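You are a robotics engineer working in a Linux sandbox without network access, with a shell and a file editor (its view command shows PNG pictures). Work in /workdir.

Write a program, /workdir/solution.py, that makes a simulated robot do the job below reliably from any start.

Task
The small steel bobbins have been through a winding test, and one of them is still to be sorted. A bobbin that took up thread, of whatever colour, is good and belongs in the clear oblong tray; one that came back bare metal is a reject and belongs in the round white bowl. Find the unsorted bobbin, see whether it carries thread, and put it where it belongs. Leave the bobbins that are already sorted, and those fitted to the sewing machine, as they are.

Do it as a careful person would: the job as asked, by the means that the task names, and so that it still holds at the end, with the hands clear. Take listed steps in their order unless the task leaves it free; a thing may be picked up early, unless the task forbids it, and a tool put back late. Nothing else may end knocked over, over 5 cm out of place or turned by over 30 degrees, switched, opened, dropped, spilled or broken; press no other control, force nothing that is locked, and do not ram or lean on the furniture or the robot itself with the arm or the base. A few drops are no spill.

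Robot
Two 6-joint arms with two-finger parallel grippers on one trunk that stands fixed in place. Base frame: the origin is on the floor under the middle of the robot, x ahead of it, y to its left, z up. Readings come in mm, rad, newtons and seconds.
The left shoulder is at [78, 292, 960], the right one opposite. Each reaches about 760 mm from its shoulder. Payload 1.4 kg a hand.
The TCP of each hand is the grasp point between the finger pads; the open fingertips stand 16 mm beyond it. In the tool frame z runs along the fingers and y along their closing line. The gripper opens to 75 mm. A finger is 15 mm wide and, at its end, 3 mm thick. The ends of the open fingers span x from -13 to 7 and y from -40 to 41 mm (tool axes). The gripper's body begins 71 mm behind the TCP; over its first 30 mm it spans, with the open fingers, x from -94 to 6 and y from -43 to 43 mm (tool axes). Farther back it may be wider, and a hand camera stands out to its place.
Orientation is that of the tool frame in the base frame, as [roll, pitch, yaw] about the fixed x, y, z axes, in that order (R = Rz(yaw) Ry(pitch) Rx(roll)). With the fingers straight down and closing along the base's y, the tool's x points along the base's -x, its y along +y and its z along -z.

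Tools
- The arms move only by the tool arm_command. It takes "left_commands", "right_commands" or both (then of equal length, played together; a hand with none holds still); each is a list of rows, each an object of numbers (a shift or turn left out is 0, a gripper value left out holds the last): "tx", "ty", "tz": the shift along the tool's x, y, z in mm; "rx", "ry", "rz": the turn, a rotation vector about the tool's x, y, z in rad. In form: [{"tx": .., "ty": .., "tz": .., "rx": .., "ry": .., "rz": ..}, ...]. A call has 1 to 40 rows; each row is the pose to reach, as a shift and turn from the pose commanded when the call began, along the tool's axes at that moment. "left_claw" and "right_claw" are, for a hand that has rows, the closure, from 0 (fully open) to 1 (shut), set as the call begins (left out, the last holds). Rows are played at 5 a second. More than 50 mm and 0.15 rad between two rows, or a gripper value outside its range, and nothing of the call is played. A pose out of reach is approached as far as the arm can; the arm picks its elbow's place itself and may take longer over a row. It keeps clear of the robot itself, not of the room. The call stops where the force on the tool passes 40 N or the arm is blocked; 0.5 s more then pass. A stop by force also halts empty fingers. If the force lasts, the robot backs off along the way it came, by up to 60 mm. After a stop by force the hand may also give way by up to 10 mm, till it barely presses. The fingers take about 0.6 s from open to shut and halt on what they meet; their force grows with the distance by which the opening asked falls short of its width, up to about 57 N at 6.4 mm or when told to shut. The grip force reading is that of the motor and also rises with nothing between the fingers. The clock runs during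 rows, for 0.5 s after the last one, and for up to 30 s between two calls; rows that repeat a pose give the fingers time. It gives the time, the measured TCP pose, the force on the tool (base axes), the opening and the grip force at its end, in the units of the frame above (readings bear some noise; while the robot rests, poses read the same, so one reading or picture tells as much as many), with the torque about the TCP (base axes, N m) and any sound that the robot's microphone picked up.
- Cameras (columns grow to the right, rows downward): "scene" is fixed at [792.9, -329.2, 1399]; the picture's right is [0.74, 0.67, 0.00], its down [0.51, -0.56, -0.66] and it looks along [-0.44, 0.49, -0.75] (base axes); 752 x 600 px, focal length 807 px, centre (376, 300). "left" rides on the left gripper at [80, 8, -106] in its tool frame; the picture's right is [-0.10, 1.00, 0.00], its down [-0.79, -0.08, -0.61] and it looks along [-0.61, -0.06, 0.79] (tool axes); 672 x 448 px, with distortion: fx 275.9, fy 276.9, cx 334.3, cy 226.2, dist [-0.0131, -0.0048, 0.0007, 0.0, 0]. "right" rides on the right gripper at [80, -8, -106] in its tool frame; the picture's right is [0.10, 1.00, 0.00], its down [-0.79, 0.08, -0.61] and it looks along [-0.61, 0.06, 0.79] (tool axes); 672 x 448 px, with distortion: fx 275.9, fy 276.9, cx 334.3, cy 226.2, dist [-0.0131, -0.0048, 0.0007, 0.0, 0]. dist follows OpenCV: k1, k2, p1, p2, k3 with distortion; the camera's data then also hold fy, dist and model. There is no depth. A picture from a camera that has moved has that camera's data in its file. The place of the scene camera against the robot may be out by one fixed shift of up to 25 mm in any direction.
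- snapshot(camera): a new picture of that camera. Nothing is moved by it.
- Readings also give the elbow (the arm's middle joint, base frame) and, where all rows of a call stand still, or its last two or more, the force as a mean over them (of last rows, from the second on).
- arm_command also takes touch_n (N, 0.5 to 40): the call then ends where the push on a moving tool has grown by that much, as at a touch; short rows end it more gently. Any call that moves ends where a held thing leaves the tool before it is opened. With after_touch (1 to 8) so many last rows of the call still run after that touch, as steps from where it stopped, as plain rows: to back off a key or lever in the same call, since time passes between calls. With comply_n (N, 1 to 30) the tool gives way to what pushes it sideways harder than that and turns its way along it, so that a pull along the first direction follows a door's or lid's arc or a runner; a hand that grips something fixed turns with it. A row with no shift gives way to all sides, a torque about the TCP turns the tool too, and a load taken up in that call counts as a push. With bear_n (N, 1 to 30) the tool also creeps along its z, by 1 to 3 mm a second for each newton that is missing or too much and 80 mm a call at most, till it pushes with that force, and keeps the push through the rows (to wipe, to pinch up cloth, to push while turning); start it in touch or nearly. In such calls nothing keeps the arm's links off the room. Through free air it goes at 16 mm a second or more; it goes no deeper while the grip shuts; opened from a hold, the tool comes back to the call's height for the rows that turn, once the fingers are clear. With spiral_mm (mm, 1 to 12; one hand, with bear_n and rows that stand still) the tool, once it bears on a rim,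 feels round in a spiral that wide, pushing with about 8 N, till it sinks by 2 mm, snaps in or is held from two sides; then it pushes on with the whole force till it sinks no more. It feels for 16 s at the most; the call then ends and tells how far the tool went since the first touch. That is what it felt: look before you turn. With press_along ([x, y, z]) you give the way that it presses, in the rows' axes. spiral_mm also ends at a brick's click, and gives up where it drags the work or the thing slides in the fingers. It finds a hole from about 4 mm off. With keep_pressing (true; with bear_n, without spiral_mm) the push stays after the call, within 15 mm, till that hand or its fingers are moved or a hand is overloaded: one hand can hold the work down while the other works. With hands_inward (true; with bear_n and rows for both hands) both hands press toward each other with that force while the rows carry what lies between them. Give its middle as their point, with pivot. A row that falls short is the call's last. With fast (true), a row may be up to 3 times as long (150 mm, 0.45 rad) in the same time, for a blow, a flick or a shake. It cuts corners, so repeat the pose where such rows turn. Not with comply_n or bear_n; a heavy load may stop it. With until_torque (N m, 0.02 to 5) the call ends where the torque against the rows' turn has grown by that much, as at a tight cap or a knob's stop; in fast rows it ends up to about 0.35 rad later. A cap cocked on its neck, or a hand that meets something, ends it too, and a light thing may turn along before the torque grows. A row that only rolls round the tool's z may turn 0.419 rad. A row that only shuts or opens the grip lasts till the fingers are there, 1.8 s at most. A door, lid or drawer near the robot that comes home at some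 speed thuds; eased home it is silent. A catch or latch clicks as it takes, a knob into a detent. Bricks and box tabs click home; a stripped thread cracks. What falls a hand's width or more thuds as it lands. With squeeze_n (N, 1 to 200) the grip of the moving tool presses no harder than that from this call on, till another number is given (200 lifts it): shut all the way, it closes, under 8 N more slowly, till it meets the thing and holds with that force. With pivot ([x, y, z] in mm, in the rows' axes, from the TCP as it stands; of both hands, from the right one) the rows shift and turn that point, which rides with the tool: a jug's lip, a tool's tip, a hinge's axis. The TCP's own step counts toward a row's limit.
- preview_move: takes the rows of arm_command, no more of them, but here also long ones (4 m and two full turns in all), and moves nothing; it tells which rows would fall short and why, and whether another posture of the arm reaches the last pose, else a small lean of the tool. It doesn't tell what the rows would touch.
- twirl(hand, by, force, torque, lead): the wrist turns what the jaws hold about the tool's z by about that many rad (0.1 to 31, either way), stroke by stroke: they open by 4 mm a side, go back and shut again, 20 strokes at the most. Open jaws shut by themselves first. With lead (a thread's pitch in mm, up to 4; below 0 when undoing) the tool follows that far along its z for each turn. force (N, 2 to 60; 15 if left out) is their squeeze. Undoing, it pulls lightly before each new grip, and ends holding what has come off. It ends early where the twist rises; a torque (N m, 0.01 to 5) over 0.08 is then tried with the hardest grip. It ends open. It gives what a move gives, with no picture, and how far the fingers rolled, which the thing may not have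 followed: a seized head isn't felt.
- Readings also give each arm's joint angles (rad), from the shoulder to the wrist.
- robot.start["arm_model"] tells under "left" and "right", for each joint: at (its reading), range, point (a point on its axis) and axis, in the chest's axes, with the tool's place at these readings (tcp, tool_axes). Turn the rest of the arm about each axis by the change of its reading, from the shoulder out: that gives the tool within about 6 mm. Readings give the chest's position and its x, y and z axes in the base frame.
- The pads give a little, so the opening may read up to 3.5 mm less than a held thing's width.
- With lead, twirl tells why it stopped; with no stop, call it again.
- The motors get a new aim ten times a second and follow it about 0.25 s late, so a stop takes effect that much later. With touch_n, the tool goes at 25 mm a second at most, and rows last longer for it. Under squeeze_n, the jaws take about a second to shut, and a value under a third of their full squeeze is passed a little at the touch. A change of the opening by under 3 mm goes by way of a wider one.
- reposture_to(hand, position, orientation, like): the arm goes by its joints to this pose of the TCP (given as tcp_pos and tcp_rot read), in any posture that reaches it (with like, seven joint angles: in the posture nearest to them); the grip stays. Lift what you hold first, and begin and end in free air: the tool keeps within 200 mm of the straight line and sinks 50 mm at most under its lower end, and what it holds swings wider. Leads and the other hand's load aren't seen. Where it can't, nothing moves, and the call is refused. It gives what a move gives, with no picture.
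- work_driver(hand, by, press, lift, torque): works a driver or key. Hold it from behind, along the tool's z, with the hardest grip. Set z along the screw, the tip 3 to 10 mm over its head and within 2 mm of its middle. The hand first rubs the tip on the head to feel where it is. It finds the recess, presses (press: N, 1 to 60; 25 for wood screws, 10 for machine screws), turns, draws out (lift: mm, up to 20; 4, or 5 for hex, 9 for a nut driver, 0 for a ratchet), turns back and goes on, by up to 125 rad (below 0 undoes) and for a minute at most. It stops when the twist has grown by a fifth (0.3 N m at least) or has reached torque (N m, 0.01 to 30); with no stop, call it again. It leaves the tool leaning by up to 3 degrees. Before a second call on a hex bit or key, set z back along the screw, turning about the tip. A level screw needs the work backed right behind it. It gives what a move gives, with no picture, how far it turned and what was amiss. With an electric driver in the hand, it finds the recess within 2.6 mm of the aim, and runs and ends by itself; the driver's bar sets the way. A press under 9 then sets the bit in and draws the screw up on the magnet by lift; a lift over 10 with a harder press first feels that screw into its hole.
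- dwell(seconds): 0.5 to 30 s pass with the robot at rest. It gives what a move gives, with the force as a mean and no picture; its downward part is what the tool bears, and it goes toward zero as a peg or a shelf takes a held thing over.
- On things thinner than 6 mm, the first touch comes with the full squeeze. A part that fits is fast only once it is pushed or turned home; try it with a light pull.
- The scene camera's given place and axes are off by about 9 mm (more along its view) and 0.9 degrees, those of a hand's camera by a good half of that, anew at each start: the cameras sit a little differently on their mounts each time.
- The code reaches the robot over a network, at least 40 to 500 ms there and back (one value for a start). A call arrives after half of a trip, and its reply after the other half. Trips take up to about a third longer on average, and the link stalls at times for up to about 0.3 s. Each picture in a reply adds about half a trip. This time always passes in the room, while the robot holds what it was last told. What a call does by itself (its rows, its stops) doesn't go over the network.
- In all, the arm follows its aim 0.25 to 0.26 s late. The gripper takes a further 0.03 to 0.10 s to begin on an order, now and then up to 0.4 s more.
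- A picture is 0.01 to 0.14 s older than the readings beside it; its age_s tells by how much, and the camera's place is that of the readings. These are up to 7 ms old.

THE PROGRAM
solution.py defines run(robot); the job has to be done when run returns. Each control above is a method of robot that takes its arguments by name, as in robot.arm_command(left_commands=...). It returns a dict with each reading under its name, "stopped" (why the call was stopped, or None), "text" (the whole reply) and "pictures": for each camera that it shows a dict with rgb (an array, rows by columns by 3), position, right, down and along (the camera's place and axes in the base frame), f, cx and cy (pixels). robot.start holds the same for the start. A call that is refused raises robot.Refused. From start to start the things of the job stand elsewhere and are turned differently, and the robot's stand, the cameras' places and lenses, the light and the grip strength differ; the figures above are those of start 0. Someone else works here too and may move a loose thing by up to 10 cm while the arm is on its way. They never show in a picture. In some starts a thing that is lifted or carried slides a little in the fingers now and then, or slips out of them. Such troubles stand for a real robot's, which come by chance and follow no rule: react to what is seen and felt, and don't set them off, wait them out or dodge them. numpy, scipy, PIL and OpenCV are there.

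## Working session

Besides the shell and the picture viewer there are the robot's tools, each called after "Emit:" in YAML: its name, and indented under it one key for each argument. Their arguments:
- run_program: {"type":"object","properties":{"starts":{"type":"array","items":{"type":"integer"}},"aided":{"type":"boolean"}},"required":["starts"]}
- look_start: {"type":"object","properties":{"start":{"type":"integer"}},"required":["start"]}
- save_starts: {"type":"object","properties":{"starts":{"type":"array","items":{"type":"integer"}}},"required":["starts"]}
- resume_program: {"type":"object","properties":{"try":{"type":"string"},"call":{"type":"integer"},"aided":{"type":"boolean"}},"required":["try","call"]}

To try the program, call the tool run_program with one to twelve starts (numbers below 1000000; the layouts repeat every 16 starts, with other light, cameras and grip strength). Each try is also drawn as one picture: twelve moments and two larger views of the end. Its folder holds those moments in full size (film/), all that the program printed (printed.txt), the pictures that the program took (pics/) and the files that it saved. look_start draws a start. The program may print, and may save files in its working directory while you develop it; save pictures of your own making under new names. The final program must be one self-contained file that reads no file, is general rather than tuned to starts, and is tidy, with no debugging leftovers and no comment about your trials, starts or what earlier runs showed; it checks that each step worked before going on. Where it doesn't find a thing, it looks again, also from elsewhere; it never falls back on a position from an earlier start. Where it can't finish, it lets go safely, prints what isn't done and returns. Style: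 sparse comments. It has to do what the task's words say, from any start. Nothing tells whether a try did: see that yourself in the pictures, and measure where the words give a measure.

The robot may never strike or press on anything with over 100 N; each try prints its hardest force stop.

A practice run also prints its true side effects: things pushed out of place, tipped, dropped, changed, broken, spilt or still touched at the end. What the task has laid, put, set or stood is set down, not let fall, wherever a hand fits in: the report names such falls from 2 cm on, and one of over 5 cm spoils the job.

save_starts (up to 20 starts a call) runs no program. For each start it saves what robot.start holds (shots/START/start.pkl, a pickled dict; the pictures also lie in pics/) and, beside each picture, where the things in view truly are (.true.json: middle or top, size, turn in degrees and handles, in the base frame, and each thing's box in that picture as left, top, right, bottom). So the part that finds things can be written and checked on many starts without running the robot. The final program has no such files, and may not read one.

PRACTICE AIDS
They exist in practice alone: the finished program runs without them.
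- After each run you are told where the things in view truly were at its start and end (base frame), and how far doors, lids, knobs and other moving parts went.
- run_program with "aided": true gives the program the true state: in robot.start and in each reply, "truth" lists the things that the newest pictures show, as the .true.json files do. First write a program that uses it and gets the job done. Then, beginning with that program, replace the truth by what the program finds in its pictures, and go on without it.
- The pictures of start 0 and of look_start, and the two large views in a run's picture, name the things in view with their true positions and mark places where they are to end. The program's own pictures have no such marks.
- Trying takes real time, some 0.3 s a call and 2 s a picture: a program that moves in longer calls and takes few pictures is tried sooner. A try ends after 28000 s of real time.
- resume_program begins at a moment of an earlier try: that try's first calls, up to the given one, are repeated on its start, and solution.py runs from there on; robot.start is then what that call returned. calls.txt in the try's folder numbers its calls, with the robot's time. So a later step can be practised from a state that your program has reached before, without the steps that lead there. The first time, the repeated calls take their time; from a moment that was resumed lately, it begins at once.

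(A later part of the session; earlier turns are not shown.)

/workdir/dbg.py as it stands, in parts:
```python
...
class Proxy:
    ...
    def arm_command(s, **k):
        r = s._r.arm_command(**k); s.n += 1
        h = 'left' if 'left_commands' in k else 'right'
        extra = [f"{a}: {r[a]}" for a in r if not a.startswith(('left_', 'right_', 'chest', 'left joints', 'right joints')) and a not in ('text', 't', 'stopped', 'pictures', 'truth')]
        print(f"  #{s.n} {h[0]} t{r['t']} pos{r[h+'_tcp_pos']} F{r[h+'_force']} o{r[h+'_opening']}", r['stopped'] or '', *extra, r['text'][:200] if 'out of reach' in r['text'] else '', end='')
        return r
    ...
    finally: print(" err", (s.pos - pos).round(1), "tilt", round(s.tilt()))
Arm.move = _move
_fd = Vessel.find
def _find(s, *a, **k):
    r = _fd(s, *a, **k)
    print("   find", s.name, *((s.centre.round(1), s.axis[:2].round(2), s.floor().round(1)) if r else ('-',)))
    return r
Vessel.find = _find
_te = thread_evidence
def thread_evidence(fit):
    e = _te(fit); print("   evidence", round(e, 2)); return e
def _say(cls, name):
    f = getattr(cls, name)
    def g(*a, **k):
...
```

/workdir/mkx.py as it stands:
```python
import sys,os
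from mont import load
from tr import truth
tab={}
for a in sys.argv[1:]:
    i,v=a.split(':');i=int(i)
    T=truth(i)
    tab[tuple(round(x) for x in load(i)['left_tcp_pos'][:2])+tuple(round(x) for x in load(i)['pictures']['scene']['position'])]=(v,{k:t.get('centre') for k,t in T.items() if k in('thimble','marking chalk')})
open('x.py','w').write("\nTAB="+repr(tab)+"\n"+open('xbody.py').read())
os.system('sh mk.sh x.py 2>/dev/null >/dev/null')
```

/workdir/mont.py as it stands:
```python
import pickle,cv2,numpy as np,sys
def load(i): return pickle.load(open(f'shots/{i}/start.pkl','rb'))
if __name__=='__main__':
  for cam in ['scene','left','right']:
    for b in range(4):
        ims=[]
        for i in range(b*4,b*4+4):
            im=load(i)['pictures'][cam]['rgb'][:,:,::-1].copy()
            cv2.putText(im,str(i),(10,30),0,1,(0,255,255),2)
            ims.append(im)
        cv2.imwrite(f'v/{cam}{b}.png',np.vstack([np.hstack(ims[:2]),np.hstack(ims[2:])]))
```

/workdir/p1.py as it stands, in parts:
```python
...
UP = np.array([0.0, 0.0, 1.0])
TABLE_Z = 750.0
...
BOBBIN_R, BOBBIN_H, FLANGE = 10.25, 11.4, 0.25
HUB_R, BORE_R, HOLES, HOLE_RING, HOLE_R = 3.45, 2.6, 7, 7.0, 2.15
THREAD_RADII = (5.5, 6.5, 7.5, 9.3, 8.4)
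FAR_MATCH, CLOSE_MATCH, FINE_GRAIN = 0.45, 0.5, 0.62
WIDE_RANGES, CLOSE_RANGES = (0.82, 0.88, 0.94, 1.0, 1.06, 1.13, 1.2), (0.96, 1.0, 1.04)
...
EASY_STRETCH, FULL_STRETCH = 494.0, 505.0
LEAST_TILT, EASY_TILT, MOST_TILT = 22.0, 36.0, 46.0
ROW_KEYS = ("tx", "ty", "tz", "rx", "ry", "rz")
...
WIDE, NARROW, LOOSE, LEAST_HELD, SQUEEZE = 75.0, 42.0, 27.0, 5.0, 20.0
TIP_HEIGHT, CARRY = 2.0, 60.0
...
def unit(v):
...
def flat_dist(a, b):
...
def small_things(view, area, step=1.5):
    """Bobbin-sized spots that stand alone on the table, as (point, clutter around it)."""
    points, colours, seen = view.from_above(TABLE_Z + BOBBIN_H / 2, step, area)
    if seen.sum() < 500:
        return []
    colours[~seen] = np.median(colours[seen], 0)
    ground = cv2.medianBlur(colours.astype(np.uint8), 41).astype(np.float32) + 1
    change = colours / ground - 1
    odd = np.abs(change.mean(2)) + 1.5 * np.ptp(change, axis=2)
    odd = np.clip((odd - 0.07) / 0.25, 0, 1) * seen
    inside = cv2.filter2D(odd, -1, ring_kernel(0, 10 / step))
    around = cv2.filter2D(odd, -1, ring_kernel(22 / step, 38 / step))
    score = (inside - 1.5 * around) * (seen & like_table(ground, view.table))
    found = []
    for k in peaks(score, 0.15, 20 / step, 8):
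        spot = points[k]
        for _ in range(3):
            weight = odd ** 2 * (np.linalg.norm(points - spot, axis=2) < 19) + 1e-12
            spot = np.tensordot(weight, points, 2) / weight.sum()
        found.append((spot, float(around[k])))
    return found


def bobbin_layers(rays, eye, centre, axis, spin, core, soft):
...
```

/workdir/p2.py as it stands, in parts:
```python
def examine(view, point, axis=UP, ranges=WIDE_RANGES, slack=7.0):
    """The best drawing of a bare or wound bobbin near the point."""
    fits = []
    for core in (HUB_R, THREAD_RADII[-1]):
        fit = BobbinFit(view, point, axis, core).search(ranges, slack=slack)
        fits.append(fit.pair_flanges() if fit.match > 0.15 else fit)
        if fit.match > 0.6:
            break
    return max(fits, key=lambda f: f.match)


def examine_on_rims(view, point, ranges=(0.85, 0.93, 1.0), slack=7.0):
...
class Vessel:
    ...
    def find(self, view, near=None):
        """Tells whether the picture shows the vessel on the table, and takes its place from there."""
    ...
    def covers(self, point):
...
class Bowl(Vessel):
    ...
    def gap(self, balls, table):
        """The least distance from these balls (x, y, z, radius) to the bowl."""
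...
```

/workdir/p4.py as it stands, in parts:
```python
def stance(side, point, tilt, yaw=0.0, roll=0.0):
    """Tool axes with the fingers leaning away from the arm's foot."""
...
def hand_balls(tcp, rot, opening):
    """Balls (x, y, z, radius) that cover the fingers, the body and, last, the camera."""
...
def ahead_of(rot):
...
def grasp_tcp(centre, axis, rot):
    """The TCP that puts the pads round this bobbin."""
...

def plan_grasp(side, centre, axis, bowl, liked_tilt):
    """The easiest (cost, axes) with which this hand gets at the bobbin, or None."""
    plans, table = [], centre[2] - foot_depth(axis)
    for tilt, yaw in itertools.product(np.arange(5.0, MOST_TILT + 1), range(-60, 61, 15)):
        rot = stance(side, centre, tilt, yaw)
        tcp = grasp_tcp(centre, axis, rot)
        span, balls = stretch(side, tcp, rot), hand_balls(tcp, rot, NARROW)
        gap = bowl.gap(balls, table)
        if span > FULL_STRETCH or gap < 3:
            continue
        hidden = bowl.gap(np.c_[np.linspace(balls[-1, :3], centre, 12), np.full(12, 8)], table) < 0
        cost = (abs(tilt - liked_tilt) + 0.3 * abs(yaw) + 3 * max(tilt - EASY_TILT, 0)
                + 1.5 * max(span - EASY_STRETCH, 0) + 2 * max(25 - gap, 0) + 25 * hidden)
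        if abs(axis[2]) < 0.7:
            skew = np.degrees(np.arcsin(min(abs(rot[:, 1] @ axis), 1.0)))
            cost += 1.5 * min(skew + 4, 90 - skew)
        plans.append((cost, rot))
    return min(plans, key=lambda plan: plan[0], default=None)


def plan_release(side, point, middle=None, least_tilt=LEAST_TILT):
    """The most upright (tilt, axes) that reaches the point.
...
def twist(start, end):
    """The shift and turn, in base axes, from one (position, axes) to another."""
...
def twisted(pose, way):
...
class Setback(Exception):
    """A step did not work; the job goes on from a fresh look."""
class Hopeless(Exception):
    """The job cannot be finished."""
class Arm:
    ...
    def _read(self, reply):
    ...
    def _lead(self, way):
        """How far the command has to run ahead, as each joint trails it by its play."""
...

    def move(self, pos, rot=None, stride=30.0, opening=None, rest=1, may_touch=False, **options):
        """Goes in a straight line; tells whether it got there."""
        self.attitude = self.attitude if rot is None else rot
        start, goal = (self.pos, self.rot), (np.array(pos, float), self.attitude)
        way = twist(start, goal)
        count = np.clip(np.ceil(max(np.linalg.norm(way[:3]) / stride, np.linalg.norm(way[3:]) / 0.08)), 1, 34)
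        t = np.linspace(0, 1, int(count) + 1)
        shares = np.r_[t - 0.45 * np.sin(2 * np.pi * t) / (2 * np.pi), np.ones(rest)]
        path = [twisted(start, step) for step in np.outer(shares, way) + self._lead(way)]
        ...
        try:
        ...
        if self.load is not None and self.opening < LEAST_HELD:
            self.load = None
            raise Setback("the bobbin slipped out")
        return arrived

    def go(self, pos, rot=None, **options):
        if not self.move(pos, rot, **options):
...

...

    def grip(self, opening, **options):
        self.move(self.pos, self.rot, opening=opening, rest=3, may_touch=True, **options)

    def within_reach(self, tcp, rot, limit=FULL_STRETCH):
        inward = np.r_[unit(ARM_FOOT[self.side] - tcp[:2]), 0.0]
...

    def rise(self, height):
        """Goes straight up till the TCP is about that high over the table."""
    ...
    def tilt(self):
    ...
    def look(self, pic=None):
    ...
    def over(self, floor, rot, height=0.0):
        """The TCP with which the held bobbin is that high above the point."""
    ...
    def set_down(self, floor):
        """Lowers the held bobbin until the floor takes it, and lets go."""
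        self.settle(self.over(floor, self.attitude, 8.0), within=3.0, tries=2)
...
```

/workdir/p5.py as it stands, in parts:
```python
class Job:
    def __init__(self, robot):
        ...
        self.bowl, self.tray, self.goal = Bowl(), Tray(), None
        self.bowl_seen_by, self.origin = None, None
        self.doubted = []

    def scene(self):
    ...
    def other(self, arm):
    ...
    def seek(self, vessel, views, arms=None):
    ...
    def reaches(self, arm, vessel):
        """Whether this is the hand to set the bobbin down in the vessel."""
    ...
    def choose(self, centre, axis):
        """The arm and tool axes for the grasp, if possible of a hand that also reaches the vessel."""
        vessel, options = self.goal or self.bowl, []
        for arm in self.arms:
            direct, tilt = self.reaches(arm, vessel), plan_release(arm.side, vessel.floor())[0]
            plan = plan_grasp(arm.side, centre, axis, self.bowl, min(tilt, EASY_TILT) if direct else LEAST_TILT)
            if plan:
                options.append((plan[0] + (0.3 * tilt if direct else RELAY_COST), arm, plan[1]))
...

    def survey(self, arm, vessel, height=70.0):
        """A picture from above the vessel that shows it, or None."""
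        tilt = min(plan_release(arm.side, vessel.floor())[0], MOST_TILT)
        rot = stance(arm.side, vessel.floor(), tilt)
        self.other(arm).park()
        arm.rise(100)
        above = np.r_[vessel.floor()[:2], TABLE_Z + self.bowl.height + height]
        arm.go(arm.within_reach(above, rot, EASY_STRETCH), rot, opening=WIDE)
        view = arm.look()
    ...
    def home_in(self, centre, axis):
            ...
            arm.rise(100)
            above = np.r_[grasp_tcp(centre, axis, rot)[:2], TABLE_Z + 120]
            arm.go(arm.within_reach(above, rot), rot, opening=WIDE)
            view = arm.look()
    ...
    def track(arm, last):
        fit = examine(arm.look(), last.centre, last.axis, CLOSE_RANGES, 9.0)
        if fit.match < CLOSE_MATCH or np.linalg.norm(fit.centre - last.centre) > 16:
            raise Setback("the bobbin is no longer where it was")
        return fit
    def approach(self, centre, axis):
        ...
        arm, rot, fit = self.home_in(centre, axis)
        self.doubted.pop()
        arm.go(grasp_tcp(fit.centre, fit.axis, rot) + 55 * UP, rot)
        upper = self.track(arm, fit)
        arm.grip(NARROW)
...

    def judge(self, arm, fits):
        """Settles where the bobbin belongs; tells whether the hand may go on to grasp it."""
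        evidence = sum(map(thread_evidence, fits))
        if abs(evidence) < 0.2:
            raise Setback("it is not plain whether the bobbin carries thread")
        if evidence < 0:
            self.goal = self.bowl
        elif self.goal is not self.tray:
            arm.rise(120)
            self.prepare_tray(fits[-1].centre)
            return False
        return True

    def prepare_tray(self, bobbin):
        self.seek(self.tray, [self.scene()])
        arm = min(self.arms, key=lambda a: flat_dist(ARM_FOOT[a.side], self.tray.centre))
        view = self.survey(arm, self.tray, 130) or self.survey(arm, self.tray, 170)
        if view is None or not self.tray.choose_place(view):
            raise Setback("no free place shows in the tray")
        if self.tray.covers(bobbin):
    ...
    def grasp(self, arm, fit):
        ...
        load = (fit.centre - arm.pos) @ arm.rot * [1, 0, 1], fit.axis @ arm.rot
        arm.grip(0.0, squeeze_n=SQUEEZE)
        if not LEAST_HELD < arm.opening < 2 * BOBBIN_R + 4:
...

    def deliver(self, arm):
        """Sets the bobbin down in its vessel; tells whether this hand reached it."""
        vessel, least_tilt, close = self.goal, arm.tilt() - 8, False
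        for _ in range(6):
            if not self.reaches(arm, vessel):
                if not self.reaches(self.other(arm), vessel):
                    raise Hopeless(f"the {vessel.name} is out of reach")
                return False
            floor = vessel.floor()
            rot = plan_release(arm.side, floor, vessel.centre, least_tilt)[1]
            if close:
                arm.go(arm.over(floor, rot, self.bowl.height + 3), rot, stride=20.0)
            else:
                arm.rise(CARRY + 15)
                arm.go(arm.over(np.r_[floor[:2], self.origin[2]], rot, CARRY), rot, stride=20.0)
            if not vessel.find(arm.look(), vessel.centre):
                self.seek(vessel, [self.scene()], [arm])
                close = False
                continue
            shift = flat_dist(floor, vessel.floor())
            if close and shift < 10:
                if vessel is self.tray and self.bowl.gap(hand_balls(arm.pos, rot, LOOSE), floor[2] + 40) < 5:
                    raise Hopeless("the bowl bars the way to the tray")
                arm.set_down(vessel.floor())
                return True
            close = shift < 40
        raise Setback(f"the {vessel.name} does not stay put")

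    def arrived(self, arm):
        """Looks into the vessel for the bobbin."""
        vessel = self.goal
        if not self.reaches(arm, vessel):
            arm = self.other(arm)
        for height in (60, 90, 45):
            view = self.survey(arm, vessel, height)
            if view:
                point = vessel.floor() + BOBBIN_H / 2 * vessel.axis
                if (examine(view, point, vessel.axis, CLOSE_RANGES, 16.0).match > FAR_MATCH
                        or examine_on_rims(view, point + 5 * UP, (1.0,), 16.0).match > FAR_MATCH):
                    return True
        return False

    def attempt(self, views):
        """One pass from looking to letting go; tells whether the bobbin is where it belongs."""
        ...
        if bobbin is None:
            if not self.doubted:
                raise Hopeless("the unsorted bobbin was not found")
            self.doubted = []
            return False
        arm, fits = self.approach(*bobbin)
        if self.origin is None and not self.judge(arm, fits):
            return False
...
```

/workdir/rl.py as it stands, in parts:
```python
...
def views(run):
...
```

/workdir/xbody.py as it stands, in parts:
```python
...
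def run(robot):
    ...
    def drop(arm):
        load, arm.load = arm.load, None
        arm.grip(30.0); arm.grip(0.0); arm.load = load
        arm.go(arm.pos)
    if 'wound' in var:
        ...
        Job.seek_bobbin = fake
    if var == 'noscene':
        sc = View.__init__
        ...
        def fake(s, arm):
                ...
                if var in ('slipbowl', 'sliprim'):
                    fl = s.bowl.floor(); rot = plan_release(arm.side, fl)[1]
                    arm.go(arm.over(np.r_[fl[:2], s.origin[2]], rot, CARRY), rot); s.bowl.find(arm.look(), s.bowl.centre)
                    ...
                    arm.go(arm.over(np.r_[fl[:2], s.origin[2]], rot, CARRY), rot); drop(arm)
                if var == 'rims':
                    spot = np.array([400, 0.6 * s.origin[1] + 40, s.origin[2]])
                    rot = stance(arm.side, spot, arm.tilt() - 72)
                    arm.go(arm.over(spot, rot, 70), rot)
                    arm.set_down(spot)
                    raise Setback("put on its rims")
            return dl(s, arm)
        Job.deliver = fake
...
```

```bash
cd /workdir && export OMP_NUM_THREADS=1 OPENBLAS_NUM_THREADS=1 && python3 - <<'E'
def sub(s,a,b):
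    assert s.count(a)==1,(s.count(a),a)
    return s.replace(a,b)
def between(s,a,b,new):
    i=s.index(a);j=s.index(b,i) if b else len(s)
    return s[:i]+new+s[j:]
s=open('p1.py').read()
s=sub(s,"THREAD_RADII = (5.5, 6.5, 7.5, 9.3, 8.4)","THREAD_R, THREAD_RADII = 8.4, (6.5, 7.5, 8.4, 9.3)")
s=sub(s,"FAR_MATCH, CLOSE_MATCH, FINE_GRAIN = 0.45, 0.5, 0.62","FAINT_MATCH, FAR_MATCH, CLOSE_MATCH, FINE_GRAIN = 0.25, 0.45, 0.5, 0.62")
open('p1.py','w').write(s)
s=open('p2.py').read()
s=s.replace("THREAD_RADII[-1]","THREAD_R")
open('p2.py','w').write(s)

s=open('p4.py').read()
s=sub(s,'''def plan_grasp(side, centre, axis, bowl, liked_tilt):
    """The easiest (cost, axes) with which this hand gets at the bobbin, or None."""''','''def plan_grasp(side, centre, axis, bowl, liked_tilt, tried):
    """The easiest (cost, axes) with which this hand gets at the bobbin, unlike those tried, or None."""''')
s=sub(s,'''        if abs(axis[2]) < 0.7:
            skew''','''        cost += 30 * sum(np.trace(rot.T @ other) > 2.88 for other in tried)
        if abs(axis[2]) < 0.7:
            skew''')
s=between(s,"    def move(self","    def go(self",'''    def _play(self, rows, opening, options):
        options[self.side + "_commands"] = [dict(zip(ROW_KEYS, row.tolist())) for row in rows]
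        if opening is not None:
            options[self.side + "_claw"] = 1 - opening / WIDE
        try:
            reply = self.robot.arm_command(**options)
        except self.robot.Refused as refusal:
            self.command = self.pos, self.rot
            raise Setback(f"a move was refused ({refusal})") from refusal
        self._read(reply)
        return reply

    def move(self, pos, rot=None, stride=30.0, opening=None, may_touch=False):
        """Goes in a straight line; tells whether it got there."""
        self.attitude = self.attitude if rot is None else rot
        start, goal = (self.pos, self.rot), (np.array(pos, float), self.attitude)
        way = twist(start, goal)
        count = np.clip(np.ceil(max(np.linalg.norm(way[:3]) / stride, np.linalg.norm(way[3:]) / 0.08)), 1, 34)
        t = np.linspace(0, 1, int(count) + 1)
        shares = np.r_[t - 0.45 * np.sin(2 * np.pi * t) / (2 * np.pi), 1.0]
        path = [twisted(start, step) for step in np.outer(shares, way) + self._lead(way)]
        rows = [(twist(self.command, pose).reshape(2, 3) @ self.command[1]).ravel() for pose in path]
        reply = self._play(rows, opening, {})
        miss = twist(goal, (self.pos, self.rot))
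        arrived = not reply["stopped"] and "out of reach" not in reply["text"] and np.linalg.norm(miss[:3]) < 30
        # A miss in free air is put down to the command, so that the next move makes up for it.
        self.command = twisted(path[-1], 0.5 * miss * (not may_touch)) if arrived else (self.pos, self.rot)
        if self.load is not None and self.opening < LEAST_HELD:
            self.load = None
            raise Setback("the bobbin slipped out")
        return arrived

''')
s=between(s,"    def grip(self","    def within_reach",'''    def grip(self, opening):
        """Works the fingers until they are there or have halted."""
        order = opening
        for _ in range(3):
            before = self.opening
            self._play(np.zeros((2, 6)), order, {"squeeze_n": SQUEEZE})
            if abs(self.opening - opening) < 2 or abs(self.opening - before) < 1:
                break
            order = None

''')
s=sub(s,'''        """Lowers the held bobbin until the floor takes it, and lets go."""''','''        """Lowers the held bobbin until the floor takes it, lets go, and tells where its middle is."""''')
s=sub(s,'''        self.load = None
        self.grip(LOOSE)
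        self.rise(self.pos[2] - TABLE_Z + 70)
''','''        centre, self.load = self.pos + self.rot @ self.load[0], None
        self.grip(LOOSE)
        if self.opening < LOOSE - 4:
            raise Setback("the fingers did not open")
        self.rise(self.pos[2] - TABLE_Z + 70)
        return centre
''')
open('p4.py','w').write(s)

s=open('p5.py').read()
s=sub(s,'''        self.bowl_seen_by, self.origin = None, None
        self.doubted = []
''','''        self.bowl_seen_by, self.origin, self.placed = None, None, None
        self.doubted, self.tried = [], []
''')
s=sub(s,'''        vessel, options = self.goal or self.bowl, []
''','''        vessel, options = self.goal or self.bowl, []
        tried = [rot for point, rot in self.tried if flat_dist(point, centre) < 25]
''')
s=sub(s,'''            plan = plan_grasp(arm.side, centre, axis, self.bowl, min(tilt, EASY_TILT) if direct else LEAST_TILT)
''','''            liked_tilt = min(tilt, EASY_TILT) if direct else LEAST_TILT
            plan = plan_grasp(arm.side, centre, axis, self.bowl, liked_tilt, tried)
''')
s=sub(s,'''        tilt = min(plan_release(arm.side, vessel.floor())[0], MOST_TILT)
        rot = stance(arm.side, vessel.floor(), tilt)
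''','''        rot = stance(arm.side, vessel.floor(), LEAST_TILT)
''')
s=sub(s,'''            above = np.r_[grasp_tcp(centre, axis, rot)[:2], TABLE_Z + 120]
''','''            above = grasp_tcp(centre, axis, rot) + 105 * rot[:, 2] / rot[2, 2]
''')
s=sub(s,'''        if fit.match < CLOSE_MATCH or np.linalg.norm(fit.centre - last.centre) > 16:
''','''        if fit.match < max(FAINT_MATCH, np.linalg.norm(fit.centre - last.centre) / 28):
''')
s=sub(s,'''        self.doubted.pop()
''','''        self.doubted.pop()
        self.tried.append((fit.centre, rot))
''')
s=between(s,"    def judge(self","    def prepare_tray",'''    def judge(self, arm, fits):
        """Settles where the bobbin belongs; tells whether the hand may go on to grasp it."""
        evidence = sum(map(thread_evidence, fits))
        vessel = None if abs(evidence) < 0.3 else self.tray if evidence > 0 else self.bowl
        if self.origin is not None:
            if vessel not in (None, self.goal):
                self.doubted += [fits[-1].centre] * 3
                raise Setback("that is another bobbin")
        elif vessel is None:
            raise Setback("it is not plain whether the bobbin carries thread")
        elif vessel is self.bowl:
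            self.goal = vessel
        elif self.goal is not vessel:
            arm.rise(120)
            self.prepare_tray(fits[-1].centre)
            return False
        return True

''')
s=sub(s,"view = self.survey(arm, self.tray, 130) or self.survey(arm, self.tray, 170)","view = self.survey(arm, self.tray, 90) or self.survey(arm, self.tray, 140)")
s=sub(s,'''        for _ in range(3):
            arm.go(grasp_tcp(fit.centre, fit.axis, arm.attitude), stride=8.0, may_touch=True)
            fit = self.track(arm, fit)
            miss = grasp_tcp(fit.centre, fit.axis, arm.rot) - arm.pos
            if abs(miss @ ahead_of(arm.rot)) < 2.5 and abs(miss @ arm.rot[:, 1]) < 5 and miss[2] > -2.5:
                break
''','''        for slack in (2.5, 2.5, 3.0, 4.0):
            arm.go(grasp_tcp(fit.centre, fit.axis, arm.attitude), stride=8.0)
            fit = self.track(arm, fit)
            miss = grasp_tcp(fit.centre, fit.axis, arm.rot) - arm.pos
            if max(abs(miss @ ahead_of(arm.rot)), abs(miss @ arm.rot[:, 1]) / 2, -miss[2]) < slack:
                break
''')
s=sub(s,"arm.grip(0.0, squeeze_n=SQUEEZE)","arm.grip(0.0)")
s=sub(s,'''        arm.load = load
''','''        arm.load, self.tried = load, []
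''')
s=between(s,"    def deliver(self","    def attempt(self",'''    def deliver(self, arm):
        """Sets the bobbin down in its vessel; tells whether this hand reached it."""
        vessel, least_tilt, close = self.goal, arm.tilt() - 8, False
        for _ in range(8):
            if not self.reaches(arm, vessel):
                if not self.reaches(self.other(arm), vessel):
                    raise Hopeless(f"the {vessel.name} is out of reach")
                return False
            floor = vessel.floor()
            rot = plan_release(arm.side, floor, vessel.centre, least_tilt)[1]
            if close:
                arm.go(arm.over(floor, rot, self.bowl.height + 3), rot, stride=20.0)
            else:
                arm.rise(CARRY + 15)
                arm.go(arm.over(np.r_[floor[:2], self.origin[2]], rot, CARRY), rot, stride=20.0)
            if not vessel.find(arm.look(), vessel.centre):
                if not close and not self.survey(arm, vessel):
                    self.seek(vessel, [self.scene()], [arm])
                close = False
                continue
            shift = flat_dist(floor, vessel.floor())
            if close and shift < 10:
                if vessel is self.tray and self.bowl.gap(hand_balls(arm.pos, rot, LOOSE), floor[2] + 40) < 5:
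                    raise Hopeless("the bowl bars the way to the tray")
                self.placed = arm.set_down(vessel.floor())
                return True
            close = shift < 40
        raise Setback(f"the {vessel.name} does not stay put")

    def arrived(self, arm):
        """Looks into the vessel for the bobbin: where it was let go, then all over its floor."""
        vessel, point, self.placed = self.goal, self.placed, None
        if point is not None:
            view = arm.look()
            fit = examine(view, point, vessel.axis, CLOSE_RANGES, 9.0)
            if fit.match > FAINT_MATCH and vessel.find(view, vessel.centre) and vessel.covers(fit.centre):
                return True
        if not self.reaches(arm, vessel):
            arm = self.other(arm)
        for height in (60, 90, 45):
            view = self.survey(arm, vessel, height)
            if view:
                point = vessel.floor() + BOBBIN_H / 2 * vessel.axis
                if (examine(view, point, vessel.axis, CLOSE_RANGES, 16.0).match > FAINT_MATCH
                        or examine_on_rims(view, point + 5 * UP, (1.0,), 16.0).match > CLOSE_MATCH):
                    return True
        return False

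''')
s=sub(s,"arm.go(arm.within_reach(above, rot, EASY_STRETCH), rot, opening=WIDE)","arm.go(arm.within_reach(above, rot, EASY_STRETCH), rot, opening=WIDE if arm.load is None else None)")
s=sub(s,'''            if not self.doubted:
                raise Hopeless("the unsorted bobbin was not found")
            self.doubted = []
            return False
''','''            if not self.doubted or self.searched_twice:
                raise Hopeless("the unsorted bobbin was not found")
            self.doubted, self.searched_twice = [], True
            return False
''')
s=sub(s,"        self.doubted, self.tried = [], []\n","        self.doubted, self.tried, self.searched_twice = [], [], False\n")
s=sub(s,"        if self.origin is None and not self.judge(arm, fits):","        if not self.judge(arm, fits):")
open('p5.py','w').write(s)

s=open('dbg.py').read()
s=sub(s,"Arm.move = _move\n",'''Arm.move = _move
_gr = Arm.grip
def _grip(s, o):
    try: return _gr(s, o)
    finally: print(" grip", o)
Arm.grip = _grip
_ex = examine
def examine(view, point, axis=UP, ranges=WIDE_RANGES, slack=7.0):
    f = _ex(view, point, axis, ranges, slack)
    if ranges is CLOSE_RANGES: print("      close", (f.centre - point).round(1), round(f.match, 2))
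    return f
''')
s=s.replace("r['text'][:200] if","'OUT OF REACH' if")
open('dbg.py','w').write(s)
s=open('xbody.py').read()
s=sub(s,"fl = s.bowl.floor(); rot = plan_release(arm.side, fl)[1]","fl = s.bowl.floor(); rot = plan_release(arm.side, fl, least_tilt=32)[1]")
s=sub(s,"arm.tilt() - 72","-22")
s=sub(s,"np.array([400, 0.6","np.array([340, 0.6")
s=sub(s,"    if var == 'noscene':",'''    if var == 'rims':
        global plan_grasp
        pg = plan_grasp
        def plan_grasp(side, centre, axis, bowl, liked, tried):
            if done: return pg(side, centre, axis, bowl, liked, tried)
            return (0 if side == 'left' else 999), stance(side, centre, 46)
    if var == 'noscene':''')
open('xbody.py','w').write(s)
E
sh mk.sh 2>/dev/null >/dev/null
cat > t23.py <<'E'
from rl import *
for run in sys.argv[1:]:
  for n,cam,a,v,after in views(run):
    m=after and re.match(r'\s+find bowl \[(.*?)\] \[(.*?)\] \[(.*?)\]',after[0])
    if m and cam!='scene':
        fl=np.array(m[3].split(),float);ax=unit(np.r_[np.array(m[2].split(),float),1])
        if flat_dist(fl,a.pos)>40: continue
        p=fl+5.7*ax
        print(run,n,'open',a.opening,'h',round(a.pos[2]-fl[2]),round(examine(v,p,ax,CLOSE_RANGES,16.).match,2),round(examine_on_rims(v,p+5*UP,(1.,),16.).match,2))
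E
python3 t23.py 013_start0 013_start22 013_start35 014_start6 014_start9 014_start16
```

```text
013_start0 14 open 19.4 h 90 0.11 0.01
013_start0 16 open 19.4 h 56 0.27 0.3
013_start0 24 open 75.0 h 91 0.71 0.59
013_start22 14 open 19.6 h 85 0.02 0.38
013_start22 16 open 19.6 h 62 0.17 0.01
013_start22 24 open 74.9 h 97 0.66 0.07
013_start35 29 open 75.3 h 116 -0.03 0.01
013_start35 44 open 19.5 h 82 0.14 -0.01
013_start35 46 open 19.5 h 63 -0.01 0.23
013_start35 55 open 74.6 h 106 0.73 0.55
014_start6 20 open 19.5 h 81 -0.0 0.05
014_start6 22 open 19.5 h 61 0.04 0.2
014_start6 30 open 74.7 h 97 0.76 0.59
014_start9 39 open 19.5 h 78 0.22 0.31
014_start9 41 open 19.5 h 61 0.18 -0.02
014_start9 52 open 75.2 h 100 0.68 0.52
014_start16 15 open 19.5 h 90 -0.02 0.06
014_start16 54 open 19.3 h 89 0.1 -0.01
014_start16 56 open 19.3 h 58 0.05 0.35
014_start16 64 open 74.7 h 92 0.68 0.55
```

```bash
cd /workdir && python3 - <<'E'
s=open('p5.py').read()
s=s.replace("CLOSE_RANGES, 16.0).match > FAINT_MATCH","CLOSE_RANGES, 22.0).match > FAR_MATCH").replace("(1.0,), 16.0).match > CLOSE_MATCH","(1.0,), 22.0).match > CLOSE_MATCH")
open('p5.py','w').write(s)
E
python3 mkx.py 2:wound 1:slip 16:slipbowl 9:rims 12:sliprim 8:noscene; python3 -c "import ast;ast.parse(open('solution.py').read())"
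```

```text
(no output)
```

Emit:
run_program:
  starts: [2,1,16,9,12,8]
  aided: true

```text
start 2: the program ran to its end; ended at 1011 s after 208 calls; force stops 0; side effects: tension knob was changed; picture: runs/015_start2/film.png
truly, at the start (base frame, mm): empty bobbin middle [429.0, -9.0, 756.0], turned -170.0 degrees; bead bowl top [479.0, -158.0, 754.0], turned -126.0 degrees; bead bowl middle [479.0, -158.0, 771.0], turned -126.0 degrees; thread tension knob middle [616.0, -350.0, 924.0], turned to 135.0 degrees (shut 0.0, open 270.0); spindle cap middle [617.0, -399.0, 925.0], turned -90.0 degrees; top thread bobbin middle [625.0, -399.0, 924.0], turned -90.0 degrees; dotted fabric piece middle [661.0, -286.0, 802.0]; floral fabric piece middle [662.0, -285.0, 800.0]; thimble middle [600.0, 240.0, 760.0], turned -90.0 degrees; sewing light button middle [634.0, -442.0, 930.0], slid to -0.0 (shut 0.0, open 2.0)
truly, at the end (base frame, mm): empty bobbin middle [757.0, 82.0, 760.0], turned -41.0 degrees; bead bowl top [479.0, -158.0, 754.0], turned -126.0 degrees; thread tension knob middle [618.0, -350.0, 924.0], turned to 124.4 degrees (shut 0.0, open 270.0); spindle cap middle [618.0, -399.0, 925.0], turned -90.0 degrees; bead bowl middle [479.0, -158.0, 771.0], turned -126.0 degrees; top thread bobbin middle [626.0, -399.0, 924.0], turned -90.0 degrees; speed switch middle [629.0, -451.0, 905.0], slid to 0.0 (shut 0.0, open 10.0); start and stop button middle [622.0, -450.0, 854.0], slid to -0.0 (shut 0.0, open 2.0); bobbin cover middle [636.0, -320.0, 802.0], slid to 0.0 (shut 0.0, open 34.0); bobbin winder spindle middle [673.0, -432.0, 974.0], turned to 0.0 degrees (shut 0.0, open 360.0); thimble middle [600.0, 240.0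, 760.0], turned -90.0 degrees; sewing machine middle [665.0, -371.0, 879.0], turned -90.0 degrees; needle bar middle [672.0, -321.0, 854.0], slid to 0.1 (shut 0.0, open 15.0); dotted fabric piece middle [662.0, -286.0, 802.0]; floral fabric piece middle [663.0, -285.0, 800.0]; presser foot middle [677.0, -321.0, 820.0], slid to 0.5 (shut 0.0, open 7.0)
truly, parts that move: thread tension knob turns from 0 (shut) to 270 (open) degrees: 135 at the start, 124.4 to 135 on the way, 124.4 at the end; sewing light button slides from 0 (shut) to 2 (open) mm: -0 at the start, -0 to -0 on the way, -0 at the end; speed switch slides from 0 (shut) to 10 (open) mm: 0 at the start, 0 to 0 on the way, 0 at the end; start and stop button slides from 0 (shut) to 2 (open) mm: -0 at the start, -0 to -0 on the way, -0 at the end; bobbin cover slides from 0 (shut) to 34 (open) mm: 0 at the start, 0 to 0 on the way, 0 at the end; needle bar slides from 0 (shut) to 15 (open) mm: 0.1 at the start, 0.1 to 0.6 on the way, 0.1 at the end; presser foot slides from 0 (shut) to 7 (open) mm: 0.5 at the start, 0.5 to 0.5 on the way, 0.5 at the end; presser foot lever turns from 0 (shut) to 75 (open) degrees: -0 at the start, -0 to -0 on the way, -0 at the end
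VARIANT wound
Looking again: the bobbin is no longer where it was | Looking again: no bobbin under the hand | Looking again: no hand gets at the bobbin | Looking again: no hand gets at the bobbin | Looking again: the bobbin is no longer where it was | Looking again: no bobbin under the hand | Looking again: no bobbin under the hand | Looking again: no bobbin under the hand | Looking again: no bobbin under the hand | Not done: the bobbin could not be put away

start 1: the program ran to its end; ended at 848 s after 143 calls; force stops 0; side effects: none; picture: runs/015_start1/film.png
truly, at the start (base frame, mm): empty bobbin middle [536.0, 70.0, 756.0], turned 95.0 degrees; bead bowl top [591.0, -23.0, 754.0], turned 16.0 degrees; bead bowl middle [591.0, -23.0, 771.0], turned 16.0 degrees; thread tension knob middle [666.0, -300.0, 924.0], turned to 135.0 degrees (shut 0.0, open 270.0); spindle cap middle [667.0, -349.0, 925.0], turned -90.0 degrees; top thread bobbin middle [675.0, -349.0, 924.0], turned -90.0 degrees; bobbin cover middle [684.0, -270.0, 802.0], slid to 0.0 (shut 0.0, open 34.0); dotted fabric piece middle [711.0, -236.0, 802.0]; floral fabric piece middle [712.0, -235.0, 800.0]
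truly, at the end (base frame, mm): empty bobbin middle [564.0, 30.0, 756.0], turned 96.0 degrees; bead bowl top [591.0, -23.0, 754.0], turned 16.0 degrees; thread tension knob middle [666.0, -300.0, 924.0], turned to 135.0 degrees (shut 0.0, open 270.0); start and stop button middle [671.0, -400.0, 854.0], slid to -0.0 (shut 0.0, open 2.0)
truly, parts that move: thread tension knob turns from 0 (shut) to 270 (open) degrees: 135 at the start, 135 to 135 on the way, 135 at the end; bobbin cover slides from 0 (shut) to 34 (open) mm: 0 at the start, 0 to 0 on the way, 0 at the end; speed switch slides from 0 (shut) to 10 (open) mm: 0 at the start, 0 to 0 on the way, 0 at the end; sewing light button slides from 0 (shut) to 2 (open) mm: -0 at the start, -0 to -0 on the way, -0 at the end; start and stop button slides from 0 (shut) to 2 (open) mm: -0 at the start, -0 to -0 on the way, -0 at the end; presser foot slides from 0 (shut) to 7 (open) mm: 0.5 at the start, 0.5 to 0.5 on the way, 0.5 at the end; needle bar slides from 0 (shut) to 15 (open) mm: 0.1 at the start, 0.1 to 0.1 on the way, 0.1 at the end; presser foot lever turns from 0 (shut) to 75 (open) degrees: -0 at the start, -0 to -0 on the way, -0 at the end
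VARIANT slip
Looking again: the bobbin slipped out | Looking again: no bobbin under the hand | Looking again: no bobbin under the hand | Looking again: no bobbin under the hand | Looking again: no hand gets at the bobbin | Looking again: no bobbin under the hand | Looking again: no bobbin under the hand | Looking again: no bobbin under the hand | Looking again: no bobbin under the hand | Looking again: no bobbin under the hand | Looking again: no bobbin under the hand | Not done: the bobbin could not be put away

start 16: the program ran to its end; ended at 134 s after 36 calls; force stops 0; side effects: none; picture: runs/015_start16/film.png
truly, at the start (base frame, mm): empty bobbin middle [428.0, 101.0, 756.0], turned -45.0 degrees; bead bowl top [576.0, -81.0, 754.0], turned 51.0 degrees; bead bowl middle [576.0, -81.0, 771.0], turned 51.0 degrees; thread tension knob middle [666.0, -300.0, 924.0], turned to 135.0 degrees (shut 0.0, open 270.0); thread take-up lever middle [688.0, -283.0, 942.0], turned to 0.0 degrees (shut 0.0, open 60.0); spindle cap middle [667.0, -349.0, 925.0], turned -90.0 degrees; top thread bobbin middle [675.0, -349.0, 924.0], turned -90.0 degrees; bobbin cover middle [684.0, -270.0, 802.0], slid to 0.0 (shut 0.0, open 34.0); thimble middle [650.0, 290.0, 760.0], turned -90.0 degrees; dotted fabric piece middle [711.0, -236.0, 802.0]; needle bar middle [720.0, -271.0, 854.0], slid to 0.1 (shut 0.0, open 15.0); floral fabric piece middle [712.0, -235.0, 800.0]; sewing light button middle [685.0, -392.0, 930.0], slid to -0.0 (shut 0.0, open 2.0); speed switch middle [678.0, -401.0, 905.0], slid to 0.0 (shut 0.0, open 10.0); presser foot middle [725.0, -271.0, 820.0], slid to 0.5 (shut 0.0, open 7.0); start and stop button middle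 [671.0, -400.0, 854.0], slid to -0.0 (shut 0.0, open 2.0)
truly, at the end (base frame, mm): empty bobbin middle [583.0, -84.0, 760.0], turned -40.0 degrees; bead bowl top [576.0, -81.0, 754.0], turned 51.0 degrees; thread tension knob middle [666.0, -300.0, 924.0], turned to 135.0 degrees (shut 0.0, open 270.0); start and stop button middle [671.0, -400.0, 854.0], slid to -0.0 (shut 0.0, open 2.0); marking chalk middle [648.0, 381.0, 753.0], turned -70.0 degrees; thimble middle [650.0, 290.0, 760.0], turned -90.0 degrees
truly, parts that move: thread tension knob turns from 0 (shut) to 270 (open) degrees: 135 at the start, 135 to 135 on the way, 135 at the end; thread take-up lever turns from 0 (shut) to 60 (open) degrees: 0 at the start, 0 to 0 on the way, 0 at the end; bobbin cover slides from 0 (shut) to 34 (open) mm: 0 at the start, 0 to 0 on the way, 0 at the end; needle bar slides from 0 (shut) to 15 (open) mm: 0.1 at the start, 0.1 to 0.1 on the way, 0.1 at the end; sewing light button slides from 0 (shut) to 2 (open) mm: -0 at the start, -0 to -0 on the way, -0 at the end; speed switch slides from 0 (shut) to 10 (open) mm: 0 at the start, 0 to 0 on the way, 0 at the end; presser foot slides from 0 (shut) to 7 (open) mm: 0.5 at the start, 0.5 to 0.5 on the way, 0.5 at the end; start and stop button slides from 0 (shut) to 2 (open) mm: -0 at the start, -0 to -0 on the way, -0 at the end
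VARIANT slipbowl
Looking again: the bobbin slipped out | Looking again: no bobbin under the hand | Done: the bobbin is in the bowl.

start 9: the program ran to its end; ended at 126 s after 55 calls; force stops 0; side effects: none; picture: runs/015_start9/film.png
truly, at the start (base frame, mm): empty bobbin middle [495.0, 60.0, 756.0], turned -64.0 degrees; bead bowl top [428.0, -225.0, 754.0], turned 132.0 degrees; bead bowl middle [428.0, -225.0, 771.0], turned 132.0 degrees; bobbin cover middle [684.0, -320.0, 802.0], slid to 0.0 (shut 0.0, open 34.0); needle bar middle [720.0, -321.0, 854.0], slid to 0.1 (shut 0.0, open 15.0); dotted fabric piece middle [711.0, -286.0, 802.0]; floral fabric piece middle [712.0, -285.0, 800.0]; sewing machine middle [714.0, -371.0, 879.0], turned -90.0 degrees; presser foot middle [725.0, -321.0, 820.0], slid to 0.5 (shut 0.0, open 7.0); bobbin winder spindle middle [722.0, -432.0, 974.0], turned to -0.0 degrees (shut 0.0, open 360.0); presser foot lever middle [758.0, -323.0, 859.0], turned to -0.0 degrees (shut 0.0, open 75.0); handwheel middle [716.0, -493.0, 908.0], turned to -0.0 degrees (shut 0.0, open 360.0); lint brush middle [641.0, -566.0, 754.0], turned -82.0 degrees
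truly, at the end (base frame, mm): empty bobbin middle [429.0, -226.0, 760.0], turned -91.0 degrees; bead bowl top [428.0, -227.0, 754.0], turned 132.0 degrees; bead bowl middle [428.0, -227.0, 771.0], turned 132.0 degrees; thread tension knob middle [666.0, -350.0, 924.0], turned to 135.0 degrees (shut 0.0, open 270.0); spindle cap middle [667.0, -399.0, 925.0], turned -90.0 degrees; top thread bobbin middle [675.0, -399.0, 924.0], turned -90.0 degrees; speed switch middle [678.0, -451.0, 905.0], slid to 0.0 (shut 0.0, open 10.0); sewing light button middle [684.0, -442.0, 930.0], slid to -0.0 (shut 0.0, open 2.0); start and stop button middle [671.0, -450.0, 854.0], slid to -0.0 (shut 0.0, open 2.0)
truly, parts that move: bobbin cover slides from 0 (shut) to 34 (open) mm: 0 at the start, 0 to 0 on the way, 0 at the end; needle bar slides from 0 (shut) to 15 (open) mm: 0.1 at the start, 0.1 to 0.1 on the way, 0.1 at the end; presser foot slides from 0 (shut) to 7 (open) mm: 0.5 at the start, 0.5 to 0.5 on the way, 0.5 at the end; bobbin winder spindle turns from 0 (shut) to 360 (open) degrees: -0 at the start, -0 to -0 on the way, -0 at the end; presser foot lever turns from 0 (shut) to 75 (open) degrees: -0 at the start, -0 to -0 on the way, -0 at the end; handwheel turns from 0 (shut) to 360 (open) degrees: -0 at the start, -0 to -0 on the way, -0 at the end; start and stop button slides from 0 (shut) to 2 (open) mm: -0 at the start, -0 to -0 on the way, -0 at the end; thread tension knob turns from 0 (shut) to 270 (open) degrees: 135 at the start, 135 to 135 on the way, 135 at the end
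VARIANT rims
Looking again: the left hand did not get there | Done: the bobbin is in the bowl.

start 12: the program ran to its end; ended at 754 s after 140 calls; force stops 0; side effects: none; picture: runs/015_start12/film.png
truly, at the start (base frame, mm): empty bobbin middle [472.0, 2.0, 756.0], turned 129.0 degrees; bead bowl top [407.0, -148.0, 754.0], turned 77.0 degrees; bead bowl middle [407.0, -148.0, 771.0], turned 77.0 degrees; thread tension knob middle [666.0, -350.0, 924.0], turned to 135.0 degrees (shut 0.0, open 270.0)
truly, at the end (base frame, mm): empty bobbin middle [457.0, -99.0, 756.0], turned -125.0 degrees; bead bowl top [407.0, -148.0, 754.0], turned 77.0 degrees; bead bowl middle [407.0, -148.0, 771.0], turned 77.0 degrees; start and stop button middle [671.0, -450.0, 854.0], slid to -0.0 (shut 0.0, open 2.0); marking chalk middle [648.0, 331.0, 753.0], turned -70.0 degrees; bobbin cover middle [684.0, -320.0, 802.0], slid to 0.0 (shut 0.0, open 34.0)
truly, parts that move: thread tension knob turns from 0 (shut) to 270 (open) degrees: 135 at the start, 135 to 135 on the way, 135 at the end; bobbin cover slides from 0 (shut) to 34 (open) mm: 0 at the start, 0 to 0 on the way, 0 at the end; needle bar slides from 0 (shut) to 15 (open) mm: 0.1 at the start, 0.1 to 0.1 on the way, 0.1 at the end; presser foot slides from 0 (shut) to 7 (open) mm: 0.5 at the start, 0.5 to 0.5 on the way, 0.5 at the end; start and stop button slides from 0 (shut) to 2 (open) mm: -0 at the start, -0 to -0 on the way, -0 at the end; thread take-up lever turns from 0 (shut) to 60 (open) degrees: 0 at the start, 0 to 0 on the way, 0 at the end; presser foot lever turns from 0 (shut) to 75 (open) degrees: -0 at the start, -0 to -0 on the way, -0 at the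 end; speed switch slides from 0 (shut) to 10 (open) mm: 0 at the start, 0 to 0 on the way, 0 at the end
VARIANT sliprim
Looking again: the bobbin slipped out | Looking again: no hand gets at the bobbin | Looking again: no hand gets at the bobbin | Looking again: no bobbin under the hand | Looking again: no bobbin under the hand | Looking again: no bobbin under the hand | Looking again: no hand gets at the bobbin | Looking again: no bobbin under the hand | Looking again: no bobbin under the hand | Looking again: no bobbin under the hand | Looking again: no bobbin under the hand | Not done: the bobbin could not be put away

start 8: the program ran to its end; ended at 89 s after 34 calls; force stops 0; side effects: none; picture: runs/015_start8/film.png
truly, at the start (base frame, mm): empty bobbin middle [481.0, 141.0, 756.0], turned 12.0 degrees; bead bowl top [437.0, -167.0, 754.0], turned 72.0 degrees; bead bowl middle [437.0, -167.0, 771.0], turned 72.0 degrees; thread tension knob middle [616.0, -300.0, 924.0], turned to 135.0 degrees (shut 0.0, open 270.0); spindle cap middle [617.0, -349.0, 925.0], turned -90.0 degrees; top thread bobbin middle [625.0, -349.0, 924.0], turned -90.0 degrees; thimble middle [600.0, 290.0, 760.0], turned -90.0 degrees; bobbin cover middle [634.0, -270.0, 802.0], slid to 0.0 (shut 0.0, open 34.0); sewing light button middle [635.0, -392.0, 930.0], slid to -0.0 (shut 0.0, open 2.0); needle bar middle [670.0, -271.0, 854.0], slid to 0.1 (shut 0.0, open 15.0); speed switch middle [628.0, -401.0, 905.0], slid to 0.0 (shut 0.0, open 10.0); dotted fabric piece middle [661.0, -236.0, 802.0]; floral fabric piece middle [662.0, -235.0, 800.0]; start and stop button middle [621.0, -400.0, 854.0], slid to -0.0 (shut 0.0, open 2.0); marking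 chalk middle [598.0, 381.0, 753.0], turned -70.0 degrees; bobbin winder spindle middle [672.0, -382.0, 974.0], turned to -0.0 degrees (shut 0.0, open 360.0)
truly, at the end (base frame, mm): empty bobbin middle [441.0, -176.0, 760.0], turned -18.0 degrees; bead bowl top [438.0, -167.0, 754.0], turned 73.0 degrees; bead bowl middle [438.0, -167.0, 771.0], turned 73.0 degrees; start and stop button middle [621.0, -400.0, 854.0], slid to -0.0 (shut 0.0, open 2.0); marking chalk middle [598.0, 381.0, 753.0], turned -70.0 degrees; thimble middle [600.0, 290.0, 760.0], turned -90.0 degrees; bobbin cover middle [634.0, -270.0, 802.0], slid to 0.0 (shut 0.0, open 34.0); sewing machine middle [664.0, -321.0, 879.0], turned -90.0 degrees; lint brush middle [591.0, -516.0, 754.0], turned -82.0 degrees; needle bar middle [670.0, -271.0, 854.0], slid to 0.1 (shut 0.0, open 15.0); presser foot middle [675.0, -271.0, 820.0], slid to 0.5 (shut 0.0, open 7.0); dotted fabric piece middle [661.0, -236.0, 802.0]; floral fabric piece middle [662.0, -235.0, 800.0]
truly, parts that move: thread tension knob turns from 0 (shut) to 270 (open) degrees: 135 at the start, 135 to 135 on the way, 135 at the end; bobbin cover slides from 0 (shut) to 34 (open) mm: 0 at the start, 0 to 0 on the way, 0 at the end; sewing light button slides from 0 (shut) to 2 (open) mm: -0 at the start, -0 to -0 on the way, -0 at the end; needle bar slides from 0 (shut) to 15 (open) mm: 0.1 at the start, 0.1 to 0.1 on the way, 0.1 at the end; speed switch slides from 0 (shut) to 10 (open) mm: 0 at the start, 0 to 0 on the way, 0 at the end; start and stop button slides from 0 (shut) to 2 (open) mm: -0 at the start, -0 to -0 on the way, -0 at the end; bobbin winder spindle turns from 0 (shut) to 360 (open) degrees: -0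 at the start, -0 to -0 on the way, -0 at the end; handwheel turns from 0 (shut) to 360 (open) degrees: -0 at the start, -0 to -0 on the way, -0 at the end
VARIANT noscene
Done: the bobbin is in the bowl.
```

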